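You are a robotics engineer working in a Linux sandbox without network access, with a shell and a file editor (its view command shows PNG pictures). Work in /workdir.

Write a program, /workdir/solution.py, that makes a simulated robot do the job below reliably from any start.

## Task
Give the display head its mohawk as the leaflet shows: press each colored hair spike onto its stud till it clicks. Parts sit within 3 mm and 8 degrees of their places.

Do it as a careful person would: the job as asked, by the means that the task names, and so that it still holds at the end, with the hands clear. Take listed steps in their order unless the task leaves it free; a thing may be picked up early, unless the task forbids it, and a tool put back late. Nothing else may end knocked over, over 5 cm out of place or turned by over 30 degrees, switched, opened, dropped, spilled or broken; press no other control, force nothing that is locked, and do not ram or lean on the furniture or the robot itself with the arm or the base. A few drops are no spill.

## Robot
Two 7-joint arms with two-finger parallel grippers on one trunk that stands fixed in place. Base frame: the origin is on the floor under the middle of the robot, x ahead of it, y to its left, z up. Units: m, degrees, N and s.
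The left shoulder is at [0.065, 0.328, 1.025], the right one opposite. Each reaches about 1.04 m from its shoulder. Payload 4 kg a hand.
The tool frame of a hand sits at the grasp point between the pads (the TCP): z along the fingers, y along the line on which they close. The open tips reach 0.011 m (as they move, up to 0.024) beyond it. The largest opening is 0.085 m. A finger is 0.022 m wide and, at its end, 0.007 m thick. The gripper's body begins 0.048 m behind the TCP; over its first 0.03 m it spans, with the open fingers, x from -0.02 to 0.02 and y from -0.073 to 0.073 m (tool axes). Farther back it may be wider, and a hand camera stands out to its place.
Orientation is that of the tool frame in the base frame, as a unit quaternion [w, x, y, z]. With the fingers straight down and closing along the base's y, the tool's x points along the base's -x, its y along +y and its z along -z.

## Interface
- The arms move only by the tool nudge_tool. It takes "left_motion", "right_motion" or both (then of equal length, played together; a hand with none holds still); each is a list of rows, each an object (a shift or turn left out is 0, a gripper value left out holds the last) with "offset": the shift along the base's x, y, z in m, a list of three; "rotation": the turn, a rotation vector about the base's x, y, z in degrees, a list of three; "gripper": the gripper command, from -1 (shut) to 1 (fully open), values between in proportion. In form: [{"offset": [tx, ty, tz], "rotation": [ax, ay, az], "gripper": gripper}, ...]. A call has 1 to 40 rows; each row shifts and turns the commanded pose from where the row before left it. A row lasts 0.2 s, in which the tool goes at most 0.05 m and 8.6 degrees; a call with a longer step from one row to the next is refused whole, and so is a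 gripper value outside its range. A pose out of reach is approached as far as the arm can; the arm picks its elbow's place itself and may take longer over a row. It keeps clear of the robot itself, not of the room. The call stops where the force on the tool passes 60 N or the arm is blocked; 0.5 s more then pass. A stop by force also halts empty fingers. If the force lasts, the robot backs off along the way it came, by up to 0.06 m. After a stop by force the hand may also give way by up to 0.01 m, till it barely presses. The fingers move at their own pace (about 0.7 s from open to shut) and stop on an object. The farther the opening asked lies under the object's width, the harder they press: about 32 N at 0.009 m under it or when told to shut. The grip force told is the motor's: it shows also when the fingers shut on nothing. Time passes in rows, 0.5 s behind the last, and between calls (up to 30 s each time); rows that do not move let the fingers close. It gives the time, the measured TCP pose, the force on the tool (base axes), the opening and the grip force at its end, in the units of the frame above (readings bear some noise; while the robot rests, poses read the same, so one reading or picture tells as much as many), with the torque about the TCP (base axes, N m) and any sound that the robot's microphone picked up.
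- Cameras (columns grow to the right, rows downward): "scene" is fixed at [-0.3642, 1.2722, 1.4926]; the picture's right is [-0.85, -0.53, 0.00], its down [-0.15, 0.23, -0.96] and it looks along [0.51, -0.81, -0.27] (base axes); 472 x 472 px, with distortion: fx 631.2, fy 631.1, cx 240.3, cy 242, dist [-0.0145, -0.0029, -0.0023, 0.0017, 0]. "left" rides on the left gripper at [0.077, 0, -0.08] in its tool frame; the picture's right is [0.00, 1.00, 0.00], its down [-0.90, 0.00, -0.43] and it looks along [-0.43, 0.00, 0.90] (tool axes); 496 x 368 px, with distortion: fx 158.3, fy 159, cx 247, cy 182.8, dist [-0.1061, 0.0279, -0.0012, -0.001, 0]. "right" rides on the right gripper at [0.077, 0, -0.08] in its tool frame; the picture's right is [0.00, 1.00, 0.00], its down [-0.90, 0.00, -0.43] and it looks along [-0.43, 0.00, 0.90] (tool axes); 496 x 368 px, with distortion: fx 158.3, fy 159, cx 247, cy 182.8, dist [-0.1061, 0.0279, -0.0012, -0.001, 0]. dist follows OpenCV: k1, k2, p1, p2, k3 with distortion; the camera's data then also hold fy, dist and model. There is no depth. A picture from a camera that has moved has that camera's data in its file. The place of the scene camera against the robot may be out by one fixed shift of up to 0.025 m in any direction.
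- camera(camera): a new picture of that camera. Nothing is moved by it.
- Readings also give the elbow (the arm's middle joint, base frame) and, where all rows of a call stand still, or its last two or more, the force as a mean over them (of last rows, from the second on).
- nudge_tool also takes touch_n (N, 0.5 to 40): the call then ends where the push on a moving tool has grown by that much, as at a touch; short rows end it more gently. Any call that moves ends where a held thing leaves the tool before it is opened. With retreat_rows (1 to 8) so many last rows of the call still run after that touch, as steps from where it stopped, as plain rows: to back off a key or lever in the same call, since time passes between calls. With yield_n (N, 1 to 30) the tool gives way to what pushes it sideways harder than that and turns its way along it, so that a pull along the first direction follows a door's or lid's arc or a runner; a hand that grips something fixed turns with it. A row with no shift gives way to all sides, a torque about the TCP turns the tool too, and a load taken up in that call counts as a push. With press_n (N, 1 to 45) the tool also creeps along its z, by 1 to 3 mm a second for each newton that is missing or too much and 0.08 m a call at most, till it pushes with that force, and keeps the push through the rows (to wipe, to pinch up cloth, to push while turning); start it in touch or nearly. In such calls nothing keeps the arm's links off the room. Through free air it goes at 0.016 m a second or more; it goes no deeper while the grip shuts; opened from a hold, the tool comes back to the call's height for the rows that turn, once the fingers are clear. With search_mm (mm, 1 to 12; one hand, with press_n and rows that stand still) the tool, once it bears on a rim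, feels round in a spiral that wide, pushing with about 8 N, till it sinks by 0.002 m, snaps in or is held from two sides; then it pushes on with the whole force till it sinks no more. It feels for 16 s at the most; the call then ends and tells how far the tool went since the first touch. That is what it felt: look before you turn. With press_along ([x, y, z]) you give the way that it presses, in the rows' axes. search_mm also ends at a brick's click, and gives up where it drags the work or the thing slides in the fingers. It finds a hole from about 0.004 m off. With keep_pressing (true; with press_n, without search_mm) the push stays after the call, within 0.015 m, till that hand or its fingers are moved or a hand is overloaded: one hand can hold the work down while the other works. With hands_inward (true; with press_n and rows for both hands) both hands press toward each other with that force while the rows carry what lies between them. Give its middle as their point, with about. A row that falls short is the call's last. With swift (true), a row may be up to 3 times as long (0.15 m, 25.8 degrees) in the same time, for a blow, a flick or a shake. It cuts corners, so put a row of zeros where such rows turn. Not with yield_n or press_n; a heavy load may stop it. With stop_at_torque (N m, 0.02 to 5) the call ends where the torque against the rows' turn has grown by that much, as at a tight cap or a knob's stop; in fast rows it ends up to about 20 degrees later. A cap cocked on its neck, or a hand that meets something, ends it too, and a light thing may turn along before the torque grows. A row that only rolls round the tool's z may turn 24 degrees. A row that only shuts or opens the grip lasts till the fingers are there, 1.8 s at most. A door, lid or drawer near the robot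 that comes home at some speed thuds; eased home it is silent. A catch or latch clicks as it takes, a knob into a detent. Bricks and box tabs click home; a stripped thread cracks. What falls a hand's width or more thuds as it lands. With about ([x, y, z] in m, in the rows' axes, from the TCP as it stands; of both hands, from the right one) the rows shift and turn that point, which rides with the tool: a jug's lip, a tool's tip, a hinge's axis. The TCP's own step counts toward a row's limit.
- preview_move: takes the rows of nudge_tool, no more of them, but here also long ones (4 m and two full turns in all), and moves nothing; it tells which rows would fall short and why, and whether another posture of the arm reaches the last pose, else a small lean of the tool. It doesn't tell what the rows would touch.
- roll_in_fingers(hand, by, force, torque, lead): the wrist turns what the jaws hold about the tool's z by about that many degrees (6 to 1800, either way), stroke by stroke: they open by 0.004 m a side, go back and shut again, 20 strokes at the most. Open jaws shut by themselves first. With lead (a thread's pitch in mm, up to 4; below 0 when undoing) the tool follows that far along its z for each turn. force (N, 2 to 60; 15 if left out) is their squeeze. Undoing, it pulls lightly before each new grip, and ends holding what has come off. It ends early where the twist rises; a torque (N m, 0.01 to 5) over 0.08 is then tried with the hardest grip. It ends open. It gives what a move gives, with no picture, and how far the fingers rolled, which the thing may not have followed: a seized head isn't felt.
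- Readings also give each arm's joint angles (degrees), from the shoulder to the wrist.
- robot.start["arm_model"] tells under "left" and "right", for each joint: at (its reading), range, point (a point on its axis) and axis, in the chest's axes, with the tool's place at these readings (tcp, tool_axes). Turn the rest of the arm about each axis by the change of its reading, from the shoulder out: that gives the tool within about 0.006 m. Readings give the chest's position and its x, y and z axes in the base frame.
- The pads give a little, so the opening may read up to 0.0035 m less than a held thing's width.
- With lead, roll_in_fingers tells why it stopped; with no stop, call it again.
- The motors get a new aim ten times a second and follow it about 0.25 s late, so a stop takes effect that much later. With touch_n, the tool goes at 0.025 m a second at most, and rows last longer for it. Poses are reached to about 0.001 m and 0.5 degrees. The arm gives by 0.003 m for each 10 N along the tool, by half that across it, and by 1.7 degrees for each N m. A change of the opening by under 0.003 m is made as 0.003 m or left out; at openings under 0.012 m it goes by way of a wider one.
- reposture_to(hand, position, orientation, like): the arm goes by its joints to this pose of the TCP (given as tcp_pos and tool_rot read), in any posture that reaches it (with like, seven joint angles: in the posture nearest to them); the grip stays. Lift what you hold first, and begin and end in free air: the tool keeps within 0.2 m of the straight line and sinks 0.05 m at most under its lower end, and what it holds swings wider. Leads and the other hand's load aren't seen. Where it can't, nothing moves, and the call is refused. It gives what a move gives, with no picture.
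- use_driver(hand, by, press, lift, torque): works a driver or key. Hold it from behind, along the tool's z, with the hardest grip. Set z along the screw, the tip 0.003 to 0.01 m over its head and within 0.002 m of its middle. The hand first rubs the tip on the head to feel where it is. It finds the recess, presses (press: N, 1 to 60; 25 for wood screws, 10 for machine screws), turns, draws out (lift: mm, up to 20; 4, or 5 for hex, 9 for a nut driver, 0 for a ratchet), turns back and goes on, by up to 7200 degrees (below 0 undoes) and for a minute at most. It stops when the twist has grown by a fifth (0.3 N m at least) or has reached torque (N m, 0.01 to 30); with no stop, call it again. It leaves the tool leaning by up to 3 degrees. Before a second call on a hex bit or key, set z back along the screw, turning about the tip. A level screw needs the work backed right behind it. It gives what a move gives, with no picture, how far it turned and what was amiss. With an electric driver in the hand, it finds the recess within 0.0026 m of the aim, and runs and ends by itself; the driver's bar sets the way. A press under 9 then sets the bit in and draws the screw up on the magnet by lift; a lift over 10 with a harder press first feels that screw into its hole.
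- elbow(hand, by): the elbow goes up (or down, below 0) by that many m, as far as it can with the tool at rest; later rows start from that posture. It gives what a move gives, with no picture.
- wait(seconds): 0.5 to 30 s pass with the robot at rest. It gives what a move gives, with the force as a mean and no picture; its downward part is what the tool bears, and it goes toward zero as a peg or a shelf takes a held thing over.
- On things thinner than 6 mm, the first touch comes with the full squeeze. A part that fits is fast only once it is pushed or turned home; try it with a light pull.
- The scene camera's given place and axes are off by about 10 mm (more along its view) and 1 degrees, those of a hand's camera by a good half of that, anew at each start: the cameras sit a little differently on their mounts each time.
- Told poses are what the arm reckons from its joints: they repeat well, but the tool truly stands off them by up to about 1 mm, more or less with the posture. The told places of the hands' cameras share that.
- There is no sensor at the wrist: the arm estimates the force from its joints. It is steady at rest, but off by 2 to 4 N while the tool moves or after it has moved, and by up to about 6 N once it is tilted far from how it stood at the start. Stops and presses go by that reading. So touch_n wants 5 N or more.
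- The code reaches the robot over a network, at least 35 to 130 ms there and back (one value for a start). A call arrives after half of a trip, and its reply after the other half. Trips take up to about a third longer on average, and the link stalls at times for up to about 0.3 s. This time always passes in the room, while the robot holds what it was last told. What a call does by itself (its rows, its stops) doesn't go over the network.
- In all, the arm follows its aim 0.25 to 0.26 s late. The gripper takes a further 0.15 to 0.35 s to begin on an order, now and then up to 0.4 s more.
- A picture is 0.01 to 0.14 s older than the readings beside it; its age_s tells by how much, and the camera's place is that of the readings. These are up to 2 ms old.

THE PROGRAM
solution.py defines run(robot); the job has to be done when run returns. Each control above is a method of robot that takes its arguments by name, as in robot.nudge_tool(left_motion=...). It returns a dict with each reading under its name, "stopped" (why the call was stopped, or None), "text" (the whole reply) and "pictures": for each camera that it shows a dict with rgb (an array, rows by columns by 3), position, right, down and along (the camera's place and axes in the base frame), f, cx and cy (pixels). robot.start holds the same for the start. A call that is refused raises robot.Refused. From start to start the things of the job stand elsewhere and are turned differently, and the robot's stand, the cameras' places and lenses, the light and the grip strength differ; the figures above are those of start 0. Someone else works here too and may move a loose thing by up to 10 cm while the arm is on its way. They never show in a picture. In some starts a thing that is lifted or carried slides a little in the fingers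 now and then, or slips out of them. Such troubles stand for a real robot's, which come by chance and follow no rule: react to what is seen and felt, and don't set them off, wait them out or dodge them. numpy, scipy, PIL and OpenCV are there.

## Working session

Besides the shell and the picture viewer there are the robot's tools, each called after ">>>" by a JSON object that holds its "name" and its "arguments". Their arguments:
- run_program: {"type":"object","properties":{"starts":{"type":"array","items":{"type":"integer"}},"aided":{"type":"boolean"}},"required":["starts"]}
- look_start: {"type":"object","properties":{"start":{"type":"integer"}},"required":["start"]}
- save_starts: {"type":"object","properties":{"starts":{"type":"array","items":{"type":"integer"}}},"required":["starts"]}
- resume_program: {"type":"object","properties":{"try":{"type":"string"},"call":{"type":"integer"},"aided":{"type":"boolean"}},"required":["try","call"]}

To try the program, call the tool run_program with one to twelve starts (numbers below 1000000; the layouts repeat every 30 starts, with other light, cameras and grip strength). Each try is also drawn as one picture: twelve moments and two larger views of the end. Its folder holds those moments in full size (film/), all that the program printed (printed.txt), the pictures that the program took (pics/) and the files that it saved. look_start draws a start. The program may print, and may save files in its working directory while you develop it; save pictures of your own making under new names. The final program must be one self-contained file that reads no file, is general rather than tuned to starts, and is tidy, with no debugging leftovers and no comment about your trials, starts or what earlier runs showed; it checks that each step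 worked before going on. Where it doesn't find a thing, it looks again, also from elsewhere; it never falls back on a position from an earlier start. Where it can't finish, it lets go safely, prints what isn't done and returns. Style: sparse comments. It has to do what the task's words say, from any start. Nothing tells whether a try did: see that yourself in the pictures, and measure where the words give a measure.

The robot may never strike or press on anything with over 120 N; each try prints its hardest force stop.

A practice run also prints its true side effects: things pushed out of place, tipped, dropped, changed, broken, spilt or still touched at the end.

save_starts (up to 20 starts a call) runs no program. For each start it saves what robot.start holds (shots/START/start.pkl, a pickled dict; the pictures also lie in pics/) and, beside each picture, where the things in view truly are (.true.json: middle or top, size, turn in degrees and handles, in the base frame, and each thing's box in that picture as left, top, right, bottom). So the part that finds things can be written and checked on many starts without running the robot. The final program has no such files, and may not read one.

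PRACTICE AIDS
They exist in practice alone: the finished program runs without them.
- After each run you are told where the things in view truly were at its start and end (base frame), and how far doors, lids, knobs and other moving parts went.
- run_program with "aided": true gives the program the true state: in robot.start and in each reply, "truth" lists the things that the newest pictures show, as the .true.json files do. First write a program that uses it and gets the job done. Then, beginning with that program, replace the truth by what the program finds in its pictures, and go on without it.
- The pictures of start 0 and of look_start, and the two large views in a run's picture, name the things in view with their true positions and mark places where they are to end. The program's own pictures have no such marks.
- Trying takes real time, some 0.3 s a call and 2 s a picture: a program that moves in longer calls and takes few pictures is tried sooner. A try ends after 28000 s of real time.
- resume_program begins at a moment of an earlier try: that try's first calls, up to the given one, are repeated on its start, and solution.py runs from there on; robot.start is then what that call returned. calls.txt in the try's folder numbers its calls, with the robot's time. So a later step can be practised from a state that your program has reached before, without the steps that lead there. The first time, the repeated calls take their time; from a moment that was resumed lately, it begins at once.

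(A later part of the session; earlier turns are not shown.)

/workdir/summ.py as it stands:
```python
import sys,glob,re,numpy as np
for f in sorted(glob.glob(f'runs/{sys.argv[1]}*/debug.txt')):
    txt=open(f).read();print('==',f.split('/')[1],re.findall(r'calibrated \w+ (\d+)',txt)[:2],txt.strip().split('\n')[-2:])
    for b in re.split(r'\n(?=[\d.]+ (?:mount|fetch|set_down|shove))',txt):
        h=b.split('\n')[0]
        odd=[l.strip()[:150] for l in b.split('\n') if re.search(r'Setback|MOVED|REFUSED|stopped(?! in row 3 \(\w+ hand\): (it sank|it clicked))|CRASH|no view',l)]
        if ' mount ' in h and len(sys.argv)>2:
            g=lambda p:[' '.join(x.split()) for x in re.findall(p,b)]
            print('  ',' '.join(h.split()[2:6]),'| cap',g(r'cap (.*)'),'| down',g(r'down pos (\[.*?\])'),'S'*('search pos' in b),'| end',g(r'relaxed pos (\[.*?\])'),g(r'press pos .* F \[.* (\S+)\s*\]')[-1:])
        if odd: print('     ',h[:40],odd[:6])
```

```bash
cd /workdir && python summ.py 019 v | head -300
```

```text
== 019_start13 ['1515', '1714'] ['Done.', 'time 745.5 real 948 cpu 66']
   red left [45. 24. | cap ['[ 0.1 -0.5 0. ] 0.73 64', '[ 0.3 -0.4 -0. ] 1.0 67'] | down ['[0.3 0.3 0.8]']  | end ['[ 0.1 0.7 -0.3]'] ['16.5']
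   green left [45. 24. | cap ['[-0.8 0.1 0. ] 0.82 51', '[-0.2 -0.6 -0. ] 1.0 89'] | down ['[0. 0. 1.1]']  | end ['[-0. -0.2 -0.1]'] ['20.2']
   purple left [35. 24. | cap ['[-0.2 -0.8 -0. ] 0.84 62', '[-0.1 -0.8 -0. ] 0.79 103'] | down ['[0.7 0.2 1.5]']  | end ['[0.4 0.5 0.4]'] ['26.8']
   orange left [45. 24. | cap ['[-0.4 -1.6 -0. ] 0.97 79', '[-0.4 -1.1 -0. ] 1.0 55'] | down ['[-0.4 0.2 0.4]']  | end ['[ 0.2 0. -1. ]'] ['24.2']
   pink left [55. 24. | cap ['[3.2 4.6 0. ] 0.68 59', '[ 0.3 -0.6 -0. ] 1.0 24'] | down ['[ 0.3 -1.8 1.4]']  | end ['[ 0.2 -2.3 -0.2]'] ['26.8']
   blue left [45. 31. | cap ['[-0.4 -0.8 -0. ] 1.0 48', '[-0.1 -0.8 -0. ] 1.0 58'] | down ['[-0.4 0.1 0.3]']  | end ['[-0.1 -0.1 -1.1]'] ['25.9']
   yellow left [25. 46. | cap ['[-0.4 -0.7 0. ] 1.0 45', '[-0.1 -0.5 -0. ] 1.0 86'] | down ['[-0. 0.3 1.3]']  | end ['[0.1 0.6 0.1]'] ['23.4']
== 019_start14 ['1474', '1568'] ['Done.', 'time 876.6 real 1109 cpu 73']
   purple right [35. 31. | cap ['[ 0.8 -1.1 0. ] 0.77 62', '[ 0.5 -1.3 0.1] 1.0 64'] | down ['[-0.2 -0.2 1.1]']  | end ['[-0.4 0.1 -0.1]'] ['21.3']
   green left [25. 31. | cap ['[-0.1 0.7 0. ] 0.79 85', '[-0.4 0.7 0. ] 1.0 129'] | down ['[0.3 0.9 0.4]']  | end ['[-0. 1.3 -0.4]'] ['15.5']
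   red right [45. 24. | cap ['[ 1.1 -0.8 0. ] 0.84 56', '[ 0.8 -1.3 0. ] 1.0 69'] | down ['[-0.1 0.5 1.7]']  | end ['[-0.2 0.8 0.3]'] ['26.']
   orange left [55. 24. | cap ['[-0.7 -0.5 0. ] 0.81 80', '[-0.8 -0.1 -0. ] 0.83 24'] | down ['[-0.4 -0.1 0.7]']  | end ['[-0.2 -0.4 -0.4]'] ['17.4']
   yellow left [55. 46. | cap ['[-0. -0.9 0. ] 0.98 49', '[-0.3 -1.4 0. ] 0.94 35'] | down ['[0.4 0.4 1.1]']  | end ['[0.7 0.8 0.2]'] ['18.5']
      630.1 mount yellow left [55. 46. 12.] [- ['REFUSED [ 19.  44.  22. 115.  41. -90.  -1.] [  36.   54.   14.  118.   -6. -110.    6.]']
   blue right [35. 24. | cap ['[ 0.9 -0.8 0. ] 0.94 79', '[ 0.3 -0.7 0. ] 0.92 120'] | down ['[-0.5 0.4 -0.9]']  | end ['[-0.5 0.4 -0.9]'] []
   pink right [25. 31. | cap ['[ 0.5 -0.9 0. ] 0.97 74', '[ 0.6 -0.9 0. ] 0.93 137'] | down ['[-0.2 -0.7 -0.4]']  | end ['[-0.3 -0.7 -0.4]'] []
== 019_start15 ['1468', '1778'] ['Done.', 'time 775.8 real 1034 cpu 70']
   purple right [35. 24. | cap ['[ 0.3 -1.4 0. ] 0.54 57', '[ 0.1 -1.1 0. ] 0.54 56'] | down ['[-0.1 -0.1 2.7]']  | end ['[ 0.3 -0.3 1.6]'] ['24.']
   green right [45. 24. | cap ['[-0.2 0.2 0. ] 0.66 56', '[-0.4 -0.6 0. ] 0.77 47'] | down ['[0.4 0.8 1. ]']  | end ['[-0. 1.3 -0.5]'] ['21.7']
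   red right [35. 24. | cap ['[-0.3 -0.8 0. ] 0.62 52', '[-0.2 -0.5 0. ] 0.86 76'] | down ['[-0.1 0.2 0.8]']  | end ['[-0.1 -0.1 -0.4]'] ['14.9']
   blue right [45. 24. | cap ['[-1. -0.9 0. ] 0.86 66', '[-1.2 -0.9 0. ] 0.72 61'] | down ['[ 0.3 -0.2 12.3]'] S | end ['[ 0.3 -5.7 5. ]'] ['51.2']
      497.9 mount blue right [45. 24. 12.] [-0 ['534.8 nudge_tool ["stopped in row 7 (right hand): the force on the tool changed by as much as was asked; the commanded pose now lies on the row\'s line']
   orange right [45. 24. | cap ['[-1.4 -1.8 -0. ] 0.82 84', '[-1.4 -1.3 0. ] 0.86 64'] | down ['[ 0.2 -0.1 0.2]']  | end ['[-0.4 -0.7 -0.8]'] ['21.7']
   pink right [25. 31. | cap ['[-1.3 -0.8 0. ] 0.97 74', '[-1. -0.5 0. ] 0.97 124'] | down ['[ 0.3 -0.7 0.5]']  | end ['[ 0.1 -0.7 -0.7]'] ['24.7']
   yellow left [65. 46. | cap ['[-0.1 -0.2 -0. ] 0.93 14', '[0. 0. 0.] 0.0 0'] | down ['[0.1 0.1 0.7]']  | end ['[ 0.3 0. -0.7]'] ['24.']
== 019_start16 ['1963', '1439'] ['Not done: orange', 'time 1804.2 real 2632 cpu 205']
         T MOVED display head [-93.   8.   0.] ['T MOVED display head [-93.   8.   0.] 0 51.6 survey']
      204.0 fetch purple right [35. 24. 12.] [ ["226.9 nudge_tool ['stopped in row 7 (right hand): the held thing left the tool; the commanded pose is now the measured one']", 'Setback: the purple spike slipped out', 'T MOVED purple hair spike [  0. -61. -25.] 94 241.5 search']
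   green right [45. 24. | cap ['[-1. -0.1 0. ] 1.0 67', '[-2. -0.3 0. ] 0.98 58'] | down ['[ 0.1 -0.3 1.4]']  | end ['[ 0.7 -0.2 0.3]'] ['17.5']
   red right [35. 38. | cap ['[ 0.6 -2.5 0. ] 1.0 53', '[-0.3 -2.3 0. ] 1.0 68'] | down ['[-0.1 0. 1.3]']  | end ['[0.1 0.4 0.2]'] ['21.8']
      466.8 set_down purple right [80.  30.  1 ["473.6 nudge_tool ['stopped in row 17 (right hand): the held thing left the tool; the commanded pose is now the measured one']", 'Setback: the purple spike slipped out', 'T MOVED purple hair spike [  -2.   -6. -107.] 94 489.8 search']
      531.3 fetch purple right [68.  34.2 20.9 ['Setback: not where expected: purple', 'T MOVED purple hair spike [ 3. 12.  0.] 93 569.5 search']
      639.8 set_down purple right [58.  20.8 2 ['657.2 nudge_tool ["stopped in row 9 (right hand): the force on the tool changed by as much as was asked; the commanded pose now lies on the row\'s line', 'T MOVED purple hair spike [  -1.    0. -104.] 0 690.4 inspect']
   purple left [25. 38. | cap ['[-0.7 -0.3 -0. ] 1.0 40', '[-0. -0.7 -0. ] 0.94 52'] | down ['[ 0.1 -0.1 -0.8]']  | end ['[ 0. -0.2 -0.8]'] []
   orange left [45. 24. | cap [] | down []  | end [] []
      789.0 mount orange left [45. 24. 12.] [- ["798.4 reposture_to ['heard: thud, thud', 'stopped (left hand): the held thing left the tool; the commanded pose is now the measured one']", 'Setback: the orange spike slipped out', 'T MOVED orange hair spike [-120. -354.  -25.] 94 816.5 search']
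   blue left [45. 24. | cap ['[-0.7 -1.1 -0. ] 1.0 63', '[-0.4 -0.8 -0. ] 1.0 63'] | down ['[ 0.4 -0.1 1. ]']  | end ['[ 0.5 -0.1 -0.1]'] ['22.7']
   pink right [35. 24. | cap ['[ 0.6 -1. 0. ] 1.0 71', '[-0.2 -1. 0. ] 1.0 106'] | down ['[ 0.1 -1. 0.5]']  | end ['[-0.2 -1.4 -0.6]'] ['23.1']
   yellow left [25. 46. | cap ['[-0.7 -1. -0. ] 1.0 42', '[-0.6 -0.7 -0. ] 1.0 85'] | down ['[0.2 0.3 0.8]']  | end ['[ 0.4 0.6 -0.3]'] ['20.3']
      1130.1 set_down orange left [58.  20.8 2 ['1149.0 nudge_tool ["stopped in row 15 (left hand): the force on the tool changed by as much as was asked; the commanded pose now lies on the row\'s lin', 'T MOVED orange hair spike [   0.    1. -108.] 0 1182.1 inspect']
      1182.1 fetch orange right [35. 24. 12.]  ["1215.1 nudge_tool ['stopped in row 9 (right hand): the held thing left the tool; the commanded pose is now the measured one']", 'Setback: the orange spike slipped out', 'T MOVED orange hair spike [-356.  107. -718.] 91 1239.8 search']
      1294.6 fetch orange left [125.   20.5  2 ['Setback: not where expected: orange']
      1439.3 fetch orange right [140.   27.6   ['Setback: not where expected: orange']
      1525.5 fetch orange right [125.   23.7   ['Setback: not where expected: orange']
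      1610.7 fetch orange left [140.   27.6  3 ['Setback: not where expected: orange']
      1785.5 fetch orange left [125.   20.5  2 ['Setback: not where expected: orange']
== 019_start17 ['1532', '1501'] ['Done.', 'time 795.5 real 1013 cpu 68']
   purple left [45. 24. | cap ['[-1.9 1.7 -0. ] 0.78 64', '[-1.9 1.8 -0. ] 0.77 43'] | down ['[-0.3 0.4 0.8]']  | end ['[-0.5 0.3 -0.1]'] ['20.4']
   green right [45. 24. | cap ['[-0. -1. 0.] 0.97 62', '[-0.6 -0.3 0. ] 1.0 40'] | down ['[0.2 0.6 0.1]']  | end ['[-0.1 0.1 -1. ]'] ['19.9']
   red right [45. 24. | cap ['[-0.2 0.1 0. ] 0.88 49', '[-0.4 -0.2 -0. ] 1.0 50'] | down ['[-0.3 0.4 1.2]']  | end ['[-0.2 0.3 -0.1]'] ['24.']
   orange right [45. 24. | cap ['[-1.5 -0.2 -0. ] 0.87 69', '[-1.6 -0.1 -0. ] 0.96 49'] | down ['[-0.6 -0. -0.8]']  | end ['[-0.6 -0.1 -0.8]'] []
   yellow right [55. 24. | cap ['[ 5. -4.9 0. ] 0.47 34'] | down []  | end [] []
      528.7 mount yellow right [55. 24. 12.] [ ['Setback: the head is not quite where expected']
   yellow right [55. 24. | cap ['[ 1. 0.3 -0. ] 0.85 47'] | down ['[-1.4 0.2 1.4]']  | end ['[-1.9 -0.3 -0.2]'] ['26.6']
   blue right [35. 24. | cap ['[0. 0.1 0. ] 0.73 60', '[-0.3 -0.3 -0. ] 0.94 105'] | down ['[ 0.4 -0. 0.5]']  | end ['[-0.3 0.2 -0.8]'] ['26.2']
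   pink right [35. 46. | cap ['[-0.2 0. -0. ] 0.85 67', '[-0.2 -0.1 -0. ] 0.96 100'] | down ['[ 0. -0.3 0.8]']  | end ['[-0.4 -0.5 -0.2]'] ['22.1']
== 019_start18 ['1665', '1286'] ['Done.', 'time 805.4 real 988 cpu 75']
         T MOVED display head [ 56. -11.   0.] ['T MOVED display head [ 56. -11.   0.] 0 51.7 survey']
   red left [45. 24. | cap ['[-0.7 -0.8 0. ] 0.67 85', '[-0.9 -0.8 0. ] 0.91 107'] | down ['[-0.1 -0.2 1.9]']  | end ['[-0.6 -0.3 0.5]'] ['15.9']
   green left [35. 24. | cap ['[-0.9 -0.5 0. ] 0.71 69', '[-1.5 -0.3 0. ] 0.93 120'] | down ['[-0.2 0.8 7.1]'] S | end ['[-0.9 1.4 0.3]'] []
   purple left [35. 39.9 | cap ['[-0.9 -1.3 0. ] 0.6 60', '[-0.9 -1.1 0. ] 0.79 80'] | down ['[ 2. -1.2 6.1]'] S | end ['[-1.3 -0. -0.6]'] ['30.7']
   yellow left [45. 46. | cap ['[-1.1 -0.9 0. ] 0.85 74', '[-1.4 -0.5 0. ] 0.74 84'] | down ['[0.3 0.5 0.4]']  | end ['[0.3 0.5 0.4]'] []
   blue right [45. 24. | cap ['[ 0.9 -0.1 0. ] 0.98 45', '[ 0.3 -0.3 0. ] 0.95 88'] | down ['[0.3 0.6 1.5]']  | end ['[ 0.2 0.3 -0.1]'] ['24.3']
   orange right [45. 24. | cap ['[-0.2 -1. -0. ] 0.68 77', '[-0.4 -1.9 -0.1] 0.84 95'] | down ['[-0.1 -0.1 -0.8]']  | end ['[-0.3 -0. -2. ]'] ['23.9']
   pink right [25. 31. | cap ['[-0.3 -1.1 0. ] 0.96 73', '[-0.2 -0.8 0. ] 0.94 119'] | down ['[ 0.3 -0.4 0.3]']  | end ['[ 0.1 -0.9 -1.1]'] ['25.2']
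== 019_start20 ['1918', '1548'] ['Done.', 'time 776.5 real 966 cpu 66']
   green left [45. 24. | cap ['[-0.9 0.5 -0. ] 0.94 64', '[-0.9 0. 0. ] 1.0 86'] | down ['[ 0.3 -0.4 1.1]']  | end ['[-0.1 -0.1 -0.1]'] ['24.']
   red right [45. 24. | cap ['[ 0.4 0.2 -0. ] 1.0 44', '[ 0.7 -0.2 -0. ] 1.0 47'] | down ['[0.5 0.4 0.9]']  | end ['[ 0.8 0.8 -3.4]'] ['25.4']
   purple left [55. 38. | cap ['[ 0.1 -0.8 0. ] 0.5 34', '[-0.3 0.3 -0. ] 0.56 34'] | down ['[ 0.1 -0.6 0.9]']  | end ['[ 0.4 -0.6 -0.3]'] ['20.']
   orange right [55. 24. | cap ['[ 0.5 0.5 -0. ] 1.0 63', '[ 0.6 0.9 -0. ] 1.0 25'] | down ['[0.7 0.1 1.2]']  | end ['[ 0.5 -0.2 -0.2]'] ['16.2']
   pink right [35. 24. | cap ['[ 0.2 0.4 -0. ] 1.0 49', '[ 0.3 1.3 -0. ] 0.98 62'] | down ['[-0. -0. 0.8]']  | end ['[-0. -0.1 -0.4]'] ['13.7']
   blue left [45. 31. | cap ['[-0.4 0.1 0. ] 1.0 51', '[-0.5 0.5 0. ] 1.0 59'] | down ['[ 0.1 -0.1 1. ]']  | end ['[-0.2 -0.1 -0.3]'] ['21.1']
   yellow left [45. 46. | cap ['[-0.7 -0.3 0. ] 1.0 53', '[-0.8 -0.4 0. ] 1.0 66'] | down ['[ 0.4 -0.5 6.7]'] S | end ['[-0.7 -0.1 -0.8]'] ['23.6']
== 019_start21 ['1577', '1871'] ['Done.', 'time 846.6 real 1023 cpu 73']
         calibrated left 1577 [ 3.9 -0.6 -6.3  ['no view right (80, 45, 0.34, 0)']
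   purple right [35. 24. | cap ['[ 0.3 -0.7 0. ] 0.8 59', '[ 0.1 -0.8 0. ] 1.0 67'] | down ['[-0.5 -0.6 1.4]']  | end ['[-0.1 -0.2 0.3]'] ['17.9']
   green left [25. 31. | cap ['[ 0.6 -0.1 -0. ] 0.9 91', '[ 0.5 0.5 -0. ] 1.0 123'] | down ['[ 0.5 -0. 0.4]']  | end ['[ 0.1 0.7 -1. ]'] ['23.1']
   red right [45. 24. | cap ['[ 0.5 -0. 0. ] 1.0 45', '[ 0.1 -0.4 0. ] 1.0 58'] | down ['[-0.1 0. 0.7]']  | end ['[-0. 0.1 -0.6]'] ['18.1']
   yellow left [45. 46. | cap ['[-0.5 -0.8 0. ] 1.0 71', '[-0.5 -1. 0. ] 1.0 78'] | down ['[ 0.1 0.3 -0.1]']  | end ['[0.1 0.4 0. ]'] []
   blue right [45. 24. | cap ['[ 0.5 -0.6 0. ] 1.0 56', '[ 0.2 -0.2 0. ] 1.0 92'] | down ['[-0.1 0.1 0.4]']  | end ['[-0.6 0.4 -4. ]'] ['24.3']
   pink right [35. 24. | cap ['[ 0.4 -0.7 0. ] 0.96 81', '[ 0.5 -0.2 0. ] 1.0 102'] | down ['[ 0.4 -0.3 1.1]']  | end ['[-0.2 -0.1 -0.3]'] ['25.3']
   orange right [25. 38. | cap ['[-0.2 -0.9 -0. ] 0.97 64', '[-0.5 -0.3 0. ] 1.0 83'] | down ['[0.8 0.1 0.9]']  | end ['[ 0.8 0.2 -0.2]'] ['18.8']
== 019_start22 ['1350', '1982'] ['Done.', 'time 872.1 real 1068 cpu 68']
   purple right [45. 24. | cap ['[-0.3 0.6 -0. ] 0.94 52', '[-0.3 0.2 -0. ] 0.84 62'] | down ['[ 0.2 -0.4 0.3]']  | end ['[ 0.8 -0.4 -1.3]'] ['22.3']
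   green left [35. 31. | cap ['[ 2.2 -1. 0. ] 1.0 56', '[-0.3 -0.8 0. ] 1.0 66'] | down ['[ 0.7 -0.5 0.6]']  | end ['[ 0.6 0.4 -0.4]'] ['21.2']
   red right [45. 24. | cap ['[ 0. -0.2 -0. ] 1.0 56', '[ 0.3 -0.1 -0. ] 0.94 64'] | down ['[ 0.1 -0. 1.5]']  | end ['[ 0.1 -0. 0.2]'] ['25.4']
   orange left [55. 24. | cap ['[1. 3.6 0.1] 0.98 86', '[0.7 0.2 0. ] 0.88 17'] | down ['[-1.2 1.7 0.1]']  | end ['[-1.1 1.7 0.2]'] []
   yellow left [55. 38. | cap ['[ 0.3 -0.8 0. ] 0.88 48', '[-1.7 -0.7 0. ] 1.0 35'] | down ['[ 0.1 -0.7 1.5]']  | end ['[ 1. -0.9 0.5]'] ['14.7']
      603.9 mount yellow left [55. 38. 12.] [- ['REFUSED [ 18.  35.  23. 117.  45. -63. -26.] [ 29.  43.  21. 124.   9. -88. -10.]']
   blue right [45. 31. | cap ['[0.5 0.2 0. ] 0.93 75', '[ 0.3 0.4 -0. ] 1.0 99'] | down ['[ 0.6 -0.5 1.1]']  | end ['[ 0.6 -0.6 0. ]'] ['26.4']
      712.4 mount blue right [45. 31. 12.] [-0 ['REFUSED [ 38.  39. -32. 116. -70. -73.  25.] [  35.   53.  -20.  132.  -29. -107.   -4.]', 'REFUSED [ 13.  40.  34.  87.  97. -86. -64.] [  11.   50.   21.  125.   50. -112.  -30.]']
   pink right [35. 46. | cap ['[-0.2 0.1 -0. ] 0.96 71', '[ 0.2 0.4 -0. ] 1.0 109'] | down ['[ 0.5 -0.1 1. ]']  | end ['[ 0.6 -0.2 -0.3]'] ['20.9']
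      812.6 mount pink right [35. 46. 12.] [-0 ['REFUSED [-24.  58. -26.  59. 134. -84. -68.] [-24.  58. -22.  87.  94. -88. -40.]']
== 019_start23 ['1964', '1366'] ['Done.', 'time 810.6 real 1023 cpu 67']
   purple right [55. 24. | cap ['[-1.1 1. -0.1] 0.49 63', '[-1.4 -7.6 0. ] 0.77 22'] | down ['[-0.2 0.8 0.2]']  | end ['[ 0.3 1.2 -0.9]'] ['23.8']
   green left [35. 31. | cap ['[ 0.4 -0.3 0. ] 0.54 54', '[ 0.9 -0.6 -0. ] 0.85 68'] | down ['[ 0.6 -0.4 1.1]']  | end ['[-0.2 0.2 -0.4]'] ['29.3']
   red right [55. 24. | cap ['[-1.7 1.6 -0. ] 0.5 44', '[-0.7 0.4 -0. ] 0.97 33'] | down ['[0.4 2. 1.2]']  | end ['[ 1.2 2.6 -0.8]'] ['25.1']
   orange left [45. 24. | cap ['[-0.1 -1.1 -0. ] 0.93 71', '[-0.1 -0.9 -0. ] 0.92 73'] | down ['[ 0.1 -0. 1.1]']  | end ['[ 0.5 -0.5 -0.3]'] ['21.']
   pink right [45. 31. | cap ['[-1.2 -1.1 -0. ] 0.82 60', '[-0.4 -0.5 -0. ] 1.0 66'] | down ['[ 0. -0.5 1.1]']  | end ['[-0.1 -0.8 -0.6]'] ['22.2']
   blue left [35. 31. | cap ['[ 0.3 -0.6 0. ] 0.76 54', '[ 0.6 -0.1 -0. ] 1.0 83'] | down ['[ 0.8 -0.3 1.3]']  | end ['[ 0.4 -0.1 0.3]'] ['20.6']
   yellow left [25. 46. | cap ['[ 0.5 -0.6 -0. ] 0.88 41', '[ 0.3 -0. -0. ] 1.0 87'] | down ['[-0.1 0.1 0.9]']  | end ['[-0.2 0.6 -0.6]'] ['23.']
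```

```bash
cd /workdir && cat parts/8_job.py
```

```text
# A view: azimuth to the hand's side, elevation, distance and roll.
FAR_VIEWS = ((15, 55, 0.52, 0), (-10, 60, 0.55, -50), (35, 50, 0.52, 20), (0, 42, 0.48, 0), (-25, 50, 0.5, 0))
NEAR_VIEWS = ((0, 50, 0.33, 0), (50, 45, 0.32, 0), (25, 65, 0.36, 90), (10, 42, 0.30, 180),
              (-35, 50, 0.33, -60), (70, 60, 0.34, -70))
FRONT_VIEWS = ((0, 45, 0.32, 0), (20, 40, 0.30, 0), (-15, 40, 0.30, 0), (5, 50, 0.42, 0))
SEARCH_VIEWS = (((-0.03, 0.0, 0.05), (10, 50, 0.36, 0)), ((0.0, 0.10, 0.02), (45, 55, 0.36, 0)),
                ((0.10, 0.05, 0.02), (80, 45, 0.34, 0)), ((0.11, 0.03, 0.02), (95, 55, 0.38, -30)),
                ((0.0, 0.15, 0.0), (20, 70, 0.45, 0)), ((0.10, 0.10, 0.0), (55, 70, 0.45, -40)))
PRESS_LIMIT = 48


class Job:
    def __init__(self, robot):
        self.world = World()
        self.planner = Planner(robot.start, self.world)
        self.bot = Bot(robot, self.planner)
        self.eyes = Eyes(self.bot, self.world)
        self.hand, self.surveyed = "right", False

    def view(self, hand, target, view):
        """A picture from about this view, or None if the hand cannot get there."""
        bot = self.bot
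        bot.park(OTHER[hand])
        q = self.planner.viewpoint(hand, target, view, bot.balls(hand), bot.q(hand))
        if q is None:
            print('   no view', hand, view)  # DEV
            return None
        self.hand = hand
        bot.travel(hand, q)
        return self.eyes.snap(hand)

    def spot_head(self, hand, target, view):
        shot = self.view(hand, target, view)
        head = shot and self.eyes.find_head(shot)
        if head:
            self.eyes.set_head(head)
        return bool(head)

    def survey(self):
        """Find the head, each camera's seat on its hand, the spikes and whatever else stands near."""
        world, eyes, points = self.world, self.eyes, []
        world.sights = np.zeros((0, 3))
        for hand, side in SIDE.items():
            found = False
            for i, view in enumerate(FAR_VIEWS):
                if i < 2 or not found:
                    found |= self.spot_head(hand, np.array([0.66, 0.05 * side, 0.78]), view)
            if not world.head:
                continue
            for view in NEAR_VIEWS:
                self.spot_head(hand, world.head.place([-0.03, 0, 0.06]), view)
            points.append(eyes.calibrate(hand))
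        if len(points) < 2:
            raise Setback("the head is not in sight")
        eyes.set_head(next(filter(None, map(eyes.find_head, eyes.shots[::-1])), world.head))
        eyes.find_spikes()
        eyes.map_room(np.concatenate(points))
        self.surveyed = True

    def inspect(self, hand):
        for view in FRONT_VIEWS:
            shot = self.view(hand, self.world.head.place([-0.03, 0, 0.09]), view)
            if shot and self.eyes.check(shot, frontal=True):
                return shot
        self.surveyed = False
        raise Setback("the head's colour key is not in sight")

    def search(self):
        world, eyes = self.world, self.eyes
        self.bot.wait(self.hand, 2)
        eyes.shots.clear()
        for hand in [self.hand] if self.bot.load else [self.hand, OTHER[self.hand]]:
            for target, view in SEARCH_VIEWS:
                if self.spot_head(hand, world.head.place(np.multiply(target, [1, SIDE[hand], 1])), view):
                    eyes.sure_of_head = False
                eyes.find_spikes()
                if not world.lost:
                    return
        raise Setback("not in sight: " + ", ".join(sorted(world.lost)))

    def enter(self, way):
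        self.bot.travel(way.hand, way.q)
        self.bot.way_out = [(way.hand, *self.bot.pose(way.hand))]

    def reach(self, colour, way):
        """Down to a loose spike, looking at it anew on the way."""
        bot, eyes, hand, shots = self.bot, self.eyes, way.hand, []
        bot.grip(hand, way.opening)
        self.enter(way)
        for part in (0.45, 0, 0):
            shots.append(eyes.look(hand))
            p, R = grip_pose(way.grasp, *eyes.refine(shots, colour, way.place), way.back)
            bot.approach(hand, p + part * way.lift, R, 0.002 if part else 0.0008)

    def shove(self, colour, way):
        self.reach(colour, way)
        self.bot.way_out.append((way.hand, *self.bot.pose(way.hand)))
        self.world.lose(colour)
        self.bot.shift(way.hand, way.push, 0.003, touch_n=10)

    def fetch(self, colour, way):
        bot, eyes, hand = self.bot, self.eyes, way.hand
        self.reach(colour, way)
        bot.grip(hand, 0)
        if not bot.holding(hand):
            bot.grip(hand, way.opening)
            eyes.miss([colour])
        del self.world.loose[colour]
        bot.load = Load(colour, way, bot.width(hand))
        print('   shut', bot.width(hand))  # DEV
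        bot.back_out()

    def press(self, hand, p, axis):
        """From a gap over the seat, push the spike home; tells whether it sits fast."""
        bot, load, idle = self.bot, self.bot.load, self.bot.force(hand)
        B = np.array([self.world.head.rot[:, 0], np.cross(axis, self.world.head.rot[:, 0]), axis])  # DEV
        def say(tag): print('     ', tag, 'pos', B @ (bot.pose(hand)[0] - p) * 1000, 'F', B @ (bot.force(hand) - idle), round(bot.width(hand) * 1000, 1))  # DEV

        def height():
            return (bot.pose(hand)[0] - p) @ axis

        bot.shift(hand, -(GAP + 0.004) * axis, 0.003, rest=2)
        say('down')  # DEV
        if not load.snapped and (height() > 0.0045 or load.misses):
            bot.rows(hand, [{}] * 3, None, press_n=12, press_along=(-axis).tolist(), search_mm=6)
            say('search')  # DEV
        for _ in range(14):
            force = bot.force(hand) - idle
            if load.snapped or force @ axis > PRESS_LIMIT or height() < -0.006:
                break
            aside = 0.0004 * (force - axis * (force @ axis))
            bot.shift(hand, unit(aside) * min(norm(aside), 0.0025) - 0.004 * axis, 0.005, rest=2)
            say('press')  # DEV
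        bot.relax(hand)
        say('relaxed')  # DEV
        return load.snapped or bool(bot.shift(hand, GAP * axis, 0.001, touch_n=8))

    def mount(self, colour, way):
        bot, eyes, world, hand, load = self.bot, self.eyes, self.world, way.hand, self.bot.load
        self.enter(way)
        shot = eyes.look(hand)
        if not load.rechecked and not eyes.head_by_cap(shot, 0.45):
            load.rechecked, eyes.sure_of_head = True, False
            raise Setback("the head is not quite where expected")
        eyes.follow_load(shot)
        foot, axis = world.head.seat(colour)
        bot.approach(hand, *load.placing(foot + GAP * axis, axis, way.back))
        bot.way_out.append((hand, *bot.pose(hand)))
        shot = eyes.snap(hand)
        eyes.follow_load(shot)
        foot, axis = (eyes.head_by_cap(shot, 0.6) or world.head).seat(colour)
        p, R = load.placing(foot, axis, way.back)
        bot.approach(hand, p + GAP * axis, R, 0.0006)
        if not self.press(hand, p, axis):
            load.misses, eyes.sure_of_head = load.misses + 1, False
            raise Setback(f"the {colour} spike did not click")
        bot.release(hand, way.opening)
        world.placed.add(colour)
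        bot.way_out = [(hand, bot.pose(hand)[0] - RETREAT * R[:, 2], R)]
        bot.back_out()

    def set_down(self, colour, way):
        bot, hand = self.bot, way.hand
        self.enter(way)
        self.eyes.follow_load(self.eyes.look(hand))
        p, R = bot.load.placing(*way.place, way.back)
        bot.approach(hand, p + GAP * UP, R)
        bot.shift(hand, -2 * GAP * UP, 0.0015, touch_n=7)
        print('   touched down', (bot.pose(hand)[0] - p) * 1000, bot.force(hand))  # DEV
        bot.release(hand, way.opening)
        self.world.loose[colour] = way.place
        bot.back_out()

    def attempt(self, action, colour, way):
        print(self.bot.state['time'], action.__name__, colour, way.hand, way.grasp * [1, 1000, 1000], way.back @ self.world.head.rot, way.opening, np.degrees(way.q).round())  # DEV
        try:
            action(colour, way)
        except Setback:
            self.planner.failures[colour].append(way)
            raise

    def put_away(self):
        load = self.bot.load
        way = self.planner.rest_way(load, self.bot.postures())
        if not way:
            raise Setback(f"no place for the {load.colour} spike")
        self.attempt(self.set_down, load.colour, way)

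    def deliver(self, todo):
        """Mount the held spike or, if it is not due or cannot be mounted as it is held, set it on the table."""
        load = self.bot.load
        if not self.eyes.sure_of_head:
            self.inspect(load.hand)
        way = load.colour in todo and load.misses < 2 and self.planner.seat_way(load, self.bot.postures())
        if way:
            self.attempt(self.mount, load.colour, way)
        elif self.world.lost:
            self.search()
        else:
            self.put_away()

    def take_next(self, todo):
        colour, way = self.planner.next_pick(todo, self.bot.postures())
        if not way:
            self.surveyed = False
            raise Setback("no way to take " + ", ".join(todo))
        self.inspect(way.hand)
        self.attempt(self.fetch if way.push is None else self.shove, colour, way)

    def advance(self):
        """Do the next thing that is due; tells whether the mohawk is seen to be complete."""
        world = self.world
        self.bot.back_out()
        todo = next(filter(None, ([colour for colour in step if colour not in world.placed] for step in STEPS)), None)
        if self.bot.load:
            self.deliver(todo)
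        elif not self.surveyed:
            self.survey()
        elif world.lost:
            self.search()
        elif todo:
            self.take_next(todo)
        else:
            self.inspect(self.hand)
            return True
        return False

    def work(self):
        """Go on until the job is done or a setback keeps coming back."""
        setbacks = collections.Counter()
        for _ in range(100):
            try:
                if self.advance():
                    return True
            except Setback as setback:
                print("Setback:", setback)
                setbacks[str(setback)] += 1
                if setbacks[str(setback)] > 4 or setbacks.total() > 24:
                    break
        return False

    def finish(self):
        """Put down whatever is still held and take both hands clear."""
        bot = self.bot
        for _ in range(4):
            try:
                bot.back_out()
                if bot.load:
                    self.world.lost.clear()
                    self.world.fence()
                    self.put_away()
                for hand in SIDE:
                    bot.park(hand)
                return
            except Setback as setback:
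                print("Setback:", setback)


def run(robot):
    job = Job(robot)
    done = job.work()
    job.finish()
    missing = [colour for colour in COLOURS if colour not in job.world.placed]
    print("Done." if done else "Not done: " + (", ".join(missing) or "the last look at the mohawk"))
```

```bash
cd /workdir && awk '/mount blue/,/fetch orange/' runs/019_start15/debug.txt | cut -c1-260; cat runs/019_start15/printed.txt | tail -20; ls runs/019_start15 | head -30; cat parts/4_bot.py
```

```text
497.9 mount blue right [45. 24. 12.] [-0.5  0.8  0.3] 0.028 [  29.   28.    0.   80.   33.   74. -116.]
   T in hand [-1.8 -0.2  2.1] tilt 22 17.1
   cap [-1.  -0.9  0. ] 0.86 66
   in hand [ 3.5  1.5 -4.8] 0.42 0.0236
   T in hand [-2.6  0.   2.2] tilt 24 17.0
   in hand [ 12.8   3.1 -17.7] 0.21 0.022
   cap [-1.2 -0.9  0. ] 0.72 61
      down pos [ 0.3 -0.2 12.3] F [-7.  -0.1 25.1] 22.0
       519.3 nudge_tool ['the right tool went since the first touch: [-0.0005, -0.0035, -0.0081]', 'stopped in row 3 (right hand): it sank and bears again, or is held from two sides; the commanded pose is now the measured one']
      search pos [ 0.6 -5.9  5.6] F [-1.  -0.3  8.8] 22.0
      press pos [ 0.6 -5.9  5.6] F [-1.7 -0.4  6.8] 22.0
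      press pos [ 0.3 -6.   5.5] F [-0.7  0.1 12.7] 22.0
      press pos [ 0.3 -5.9  5.5] F [-3.3 -0.2 18.8] 22.0
      press pos [ 0.1 -5.9  5.4] F [-2.  -0.5 23.8] 22.0
      press pos [ 0.1 -5.8  5.3] F [-2.9 -0.4 29. ] 22.0
      press pos [-0.1 -5.9  5.3] F [-2.3  0.3 34.4] 22.0
      press pos [-0.3 -5.8  5.2] F [-2.9 -0.4 40.3] 22.0
      press pos [-0.8 -5.7  5. ] F [-1.7  0.1 45.9] 22.0
      press pos [-1.  -5.7  4.9] F [-2.6  0.1 51.2] 22.0
      relaxed pos [ 0.3 -5.7  5. ] F [2.5 0.8 0.7] 22.0
       534.8 nudge_tool ["stopped in row 7 (right hand): the force on the tool changed by as much as was asked; the commanded pose now lies on the row's line, as far along as the tool got"]
   order ('orange', 'pink', 'yellow') [1.4, 1.36, 3.02]
551.9 fetch orange right [45. 24. 12.] [-0.9  0.3 -0. ] 0.04 [ 43.  61.  -0.  53.  50.  64. -98.]
Done.
calls.txt
debug.txt
film
film.png
log0.pkl
log1.pkl
pics
printed.txt
solution.py


class Setback(Exception):
    """Something is not as planned: look again and plan anew."""


class Load:
    """The spike in a hand: how it was picked, how it sits in the fingers now, and how its mounting went."""

    def __init__(self, colour, pick, width):
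        self.colour, self.pick, self.hand = colour, pick, pick.hand
        self.grasp, self.width, self.aside = pick.grasp, width, np.zeros(3)
        self.misses, self.rechecked, self.snapped = 0, False, False

    def pose(self):
        foot, axis = held_pose(self.grasp)
        return foot + self.aside, axis

    def slide_to(self, width):
        """A narrower grip tells how far up its taper the spike is held now."""
        lean, height, ahead = self.grasp
        heights = np.linspace(LENGTH[self.colour], 0.025, 20)
        held_at = np.interp(width / 2 + 0.0005, spike_radius(self.colour, heights), heights)
        self.grasp, self.width = np.array([lean, max(height, held_at - pad_span(lean, ahead)[0]), ahead]), width

    def placing(self, foot, axis, back):
        """The tool's pose that brings the spike to this foot and axis."""
        R = tool_frame(axis, back, self.grasp[0])
        return foot - R @ self.pose()[0], R


class Bot:
    def __init__(self, robot, planner):
        self.robot, self.planner, self.state = robot, planner, robot.start
        self.aim = {hand: self.pose(hand)[0] for hand in SIDE}
        self.load, self.way_out = None, []

    def q(self, hand):
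        return np.radians(self.state[hand + "_joint angles"])

    def postures(self):
        return {hand: self.q(hand) for hand in SIDE}

    def pose(self, hand):
        rot = Rot.from_quat(np.roll(self.state[hand + "_tool_rot"], -1))
        return np.array(self.state[hand + "_tcp_pos"]), rot.as_matrix()

    def width(self, hand):
        return min(self.state[hand + "_grip_width"], 0.085)

    def force(self, hand):
        return np.array(self.state.get(hand + "_mean force", self.state[hand + "_ft_force"]))

    def holding(self, hand):
        return 0.014 < self.width(hand) < 0.026

    def load_balls(self, hand):
        load = self.load
        return spike_balls(load.colour, *load.pose()) if load and load.hand == hand else NOTHING

    def balls(self, hand):
        return np.r_[hand_balls(self.width(hand)), self.load_balls(hand)]

    def note(self, reply, hand, aim=None):
        self.state, load = reply, self.load
        self.aim[hand] = self.pose(hand)[0] if aim is None or reply["stopped"] else aim
        if load:
            load.snapped |= "snap" in reply["text"]
            if not load.snapped and ("left the tool" in reply["text"] or self.width(load.hand) < load.width - 0.003):
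                self.feel_slip(load)
        return reply["stopped"]

    def feel_slip(self, load):
        """A slipping spike may be gone, or the fingers may have caught it higher up."""
        self.state = self.robot.wait(seconds=1.5)
        if self.width(load.hand) > 0.002:
            load.slide_to(self.width(load.hand))
            raise Setback(f"the {load.colour} spike slid in the fingers")
        self.load = None
        self.planner.world.lose(load.colour)
        self.grip(load.hand, 0.025)
        raise Setback(f"the {load.colour} spike slipped out")

    def wait(self, hand, seconds):
        self.note(self.robot.wait(seconds=seconds), hand, self.aim[hand])

    def rows(self, hand, rows, aim, **options):
        return self.note(self.robot.nudge_tool(**{hand + "_motion": rows}, **options), hand, aim)

    def grip(self, hand, opening):
        self.rows(hand, [{"gripper": opening / 0.0425 - 1}], self.aim[hand])

    def shift(self, hand, offset, step=0.02, rotation=np.zeros(3), rest=1, **options):
        n = int(np.clip(np.ceil(max(norm(offset) / step, norm(rotation) / 6)), 1, 40 - rest))
        row = {"offset": (offset / n).tolist(), "rotation": (rotation / n).tolist()}
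        return self.rows(hand, [row] * n + [{}] * rest, self.aim[hand] + offset, **options)

    def glide(self, hand, p, R, step=0.02, **options):
        p0, R0 = self.pose(hand)
        return self.shift(hand, p - p0, step, Rot.from_matrix(R @ R0.T).as_rotvec(degrees=True), **options)

    def approach(self, hand, p, R, within=0.002):
        for _ in range(4):
            if norm(self.pose(hand)[0] - p) < within:
                return
            if self.glide(hand, p, R, 0.005, touch_n=10):
                raise Setback(f"the {hand} hand touched something")
        if norm(self.pose(hand)[0] - p) > 0.002:
            raise Setback(f"the {hand} hand falls short")

    def relax(self, hand):
        self.shift(hand, self.pose(hand)[0] - self.aim[hand], 0.008, rest=2)

    def release(self, hand, opening):
        self.relax(hand)
        self.load = None
        self.grip(hand, opening)

    def back_out(self):
        while self.way_out:
            self.glide(*self.way_out[-1], 0.014)
            self.way_out.pop()

    def reposture(self, hand, q):
        p, R = (a[0] for a in self.planner.arms[hand].forward(q[None])[:2])
        try:
            reply = self.robot.reposture_to(hand=hand, position=p.tolist(), like=np.degrees(q).tolist(),
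                                            orientation=np.roll(Rot.from_matrix(R).as_quat(), 1).tolist())
        except self.robot.Refused:
            print('   REFUSED', np.degrees(self.q(hand)).round(), np.degrees(q).round())  # DEV
            return False
        if self.note(reply, hand):
            raise Setback(reply["stopped"])
        return True

    def travel(self, hand, goal):
        """Along a free route by the joints or, from where that is refused, by the tool's poses."""
        start = self.q(hand)
        if np.abs(goal - start).max() < 0.03:
            return
        route = self.planner.route(hand, start, goal, self.balls(hand), self.q(OTHER[hand]), bool(self.load))
        if route is None:
            raise Setback(f"no free way for the {hand} arm")
        by_joints = True
        for last, q in itertools.pairwise([start, *route]):
            by_joints = by_joints and self.reposture(hand, q)
            if not by_joints:
                for p, R in zip(*self.planner.arms[hand].forward(np.linspace(last, q, 5)[1:])[:2]):
                    if self.glide(hand, p, R, rest=0):
                        raise Setback(self.state["stopped"])

    def park(self, hand):
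        if norm(self.pose(hand)[0] - self.planner.arms[hand].forward(self.planner.parked[hand][None])[0][0]) > 0.02:
            self.travel(hand, self.planner.parked[hand])
```

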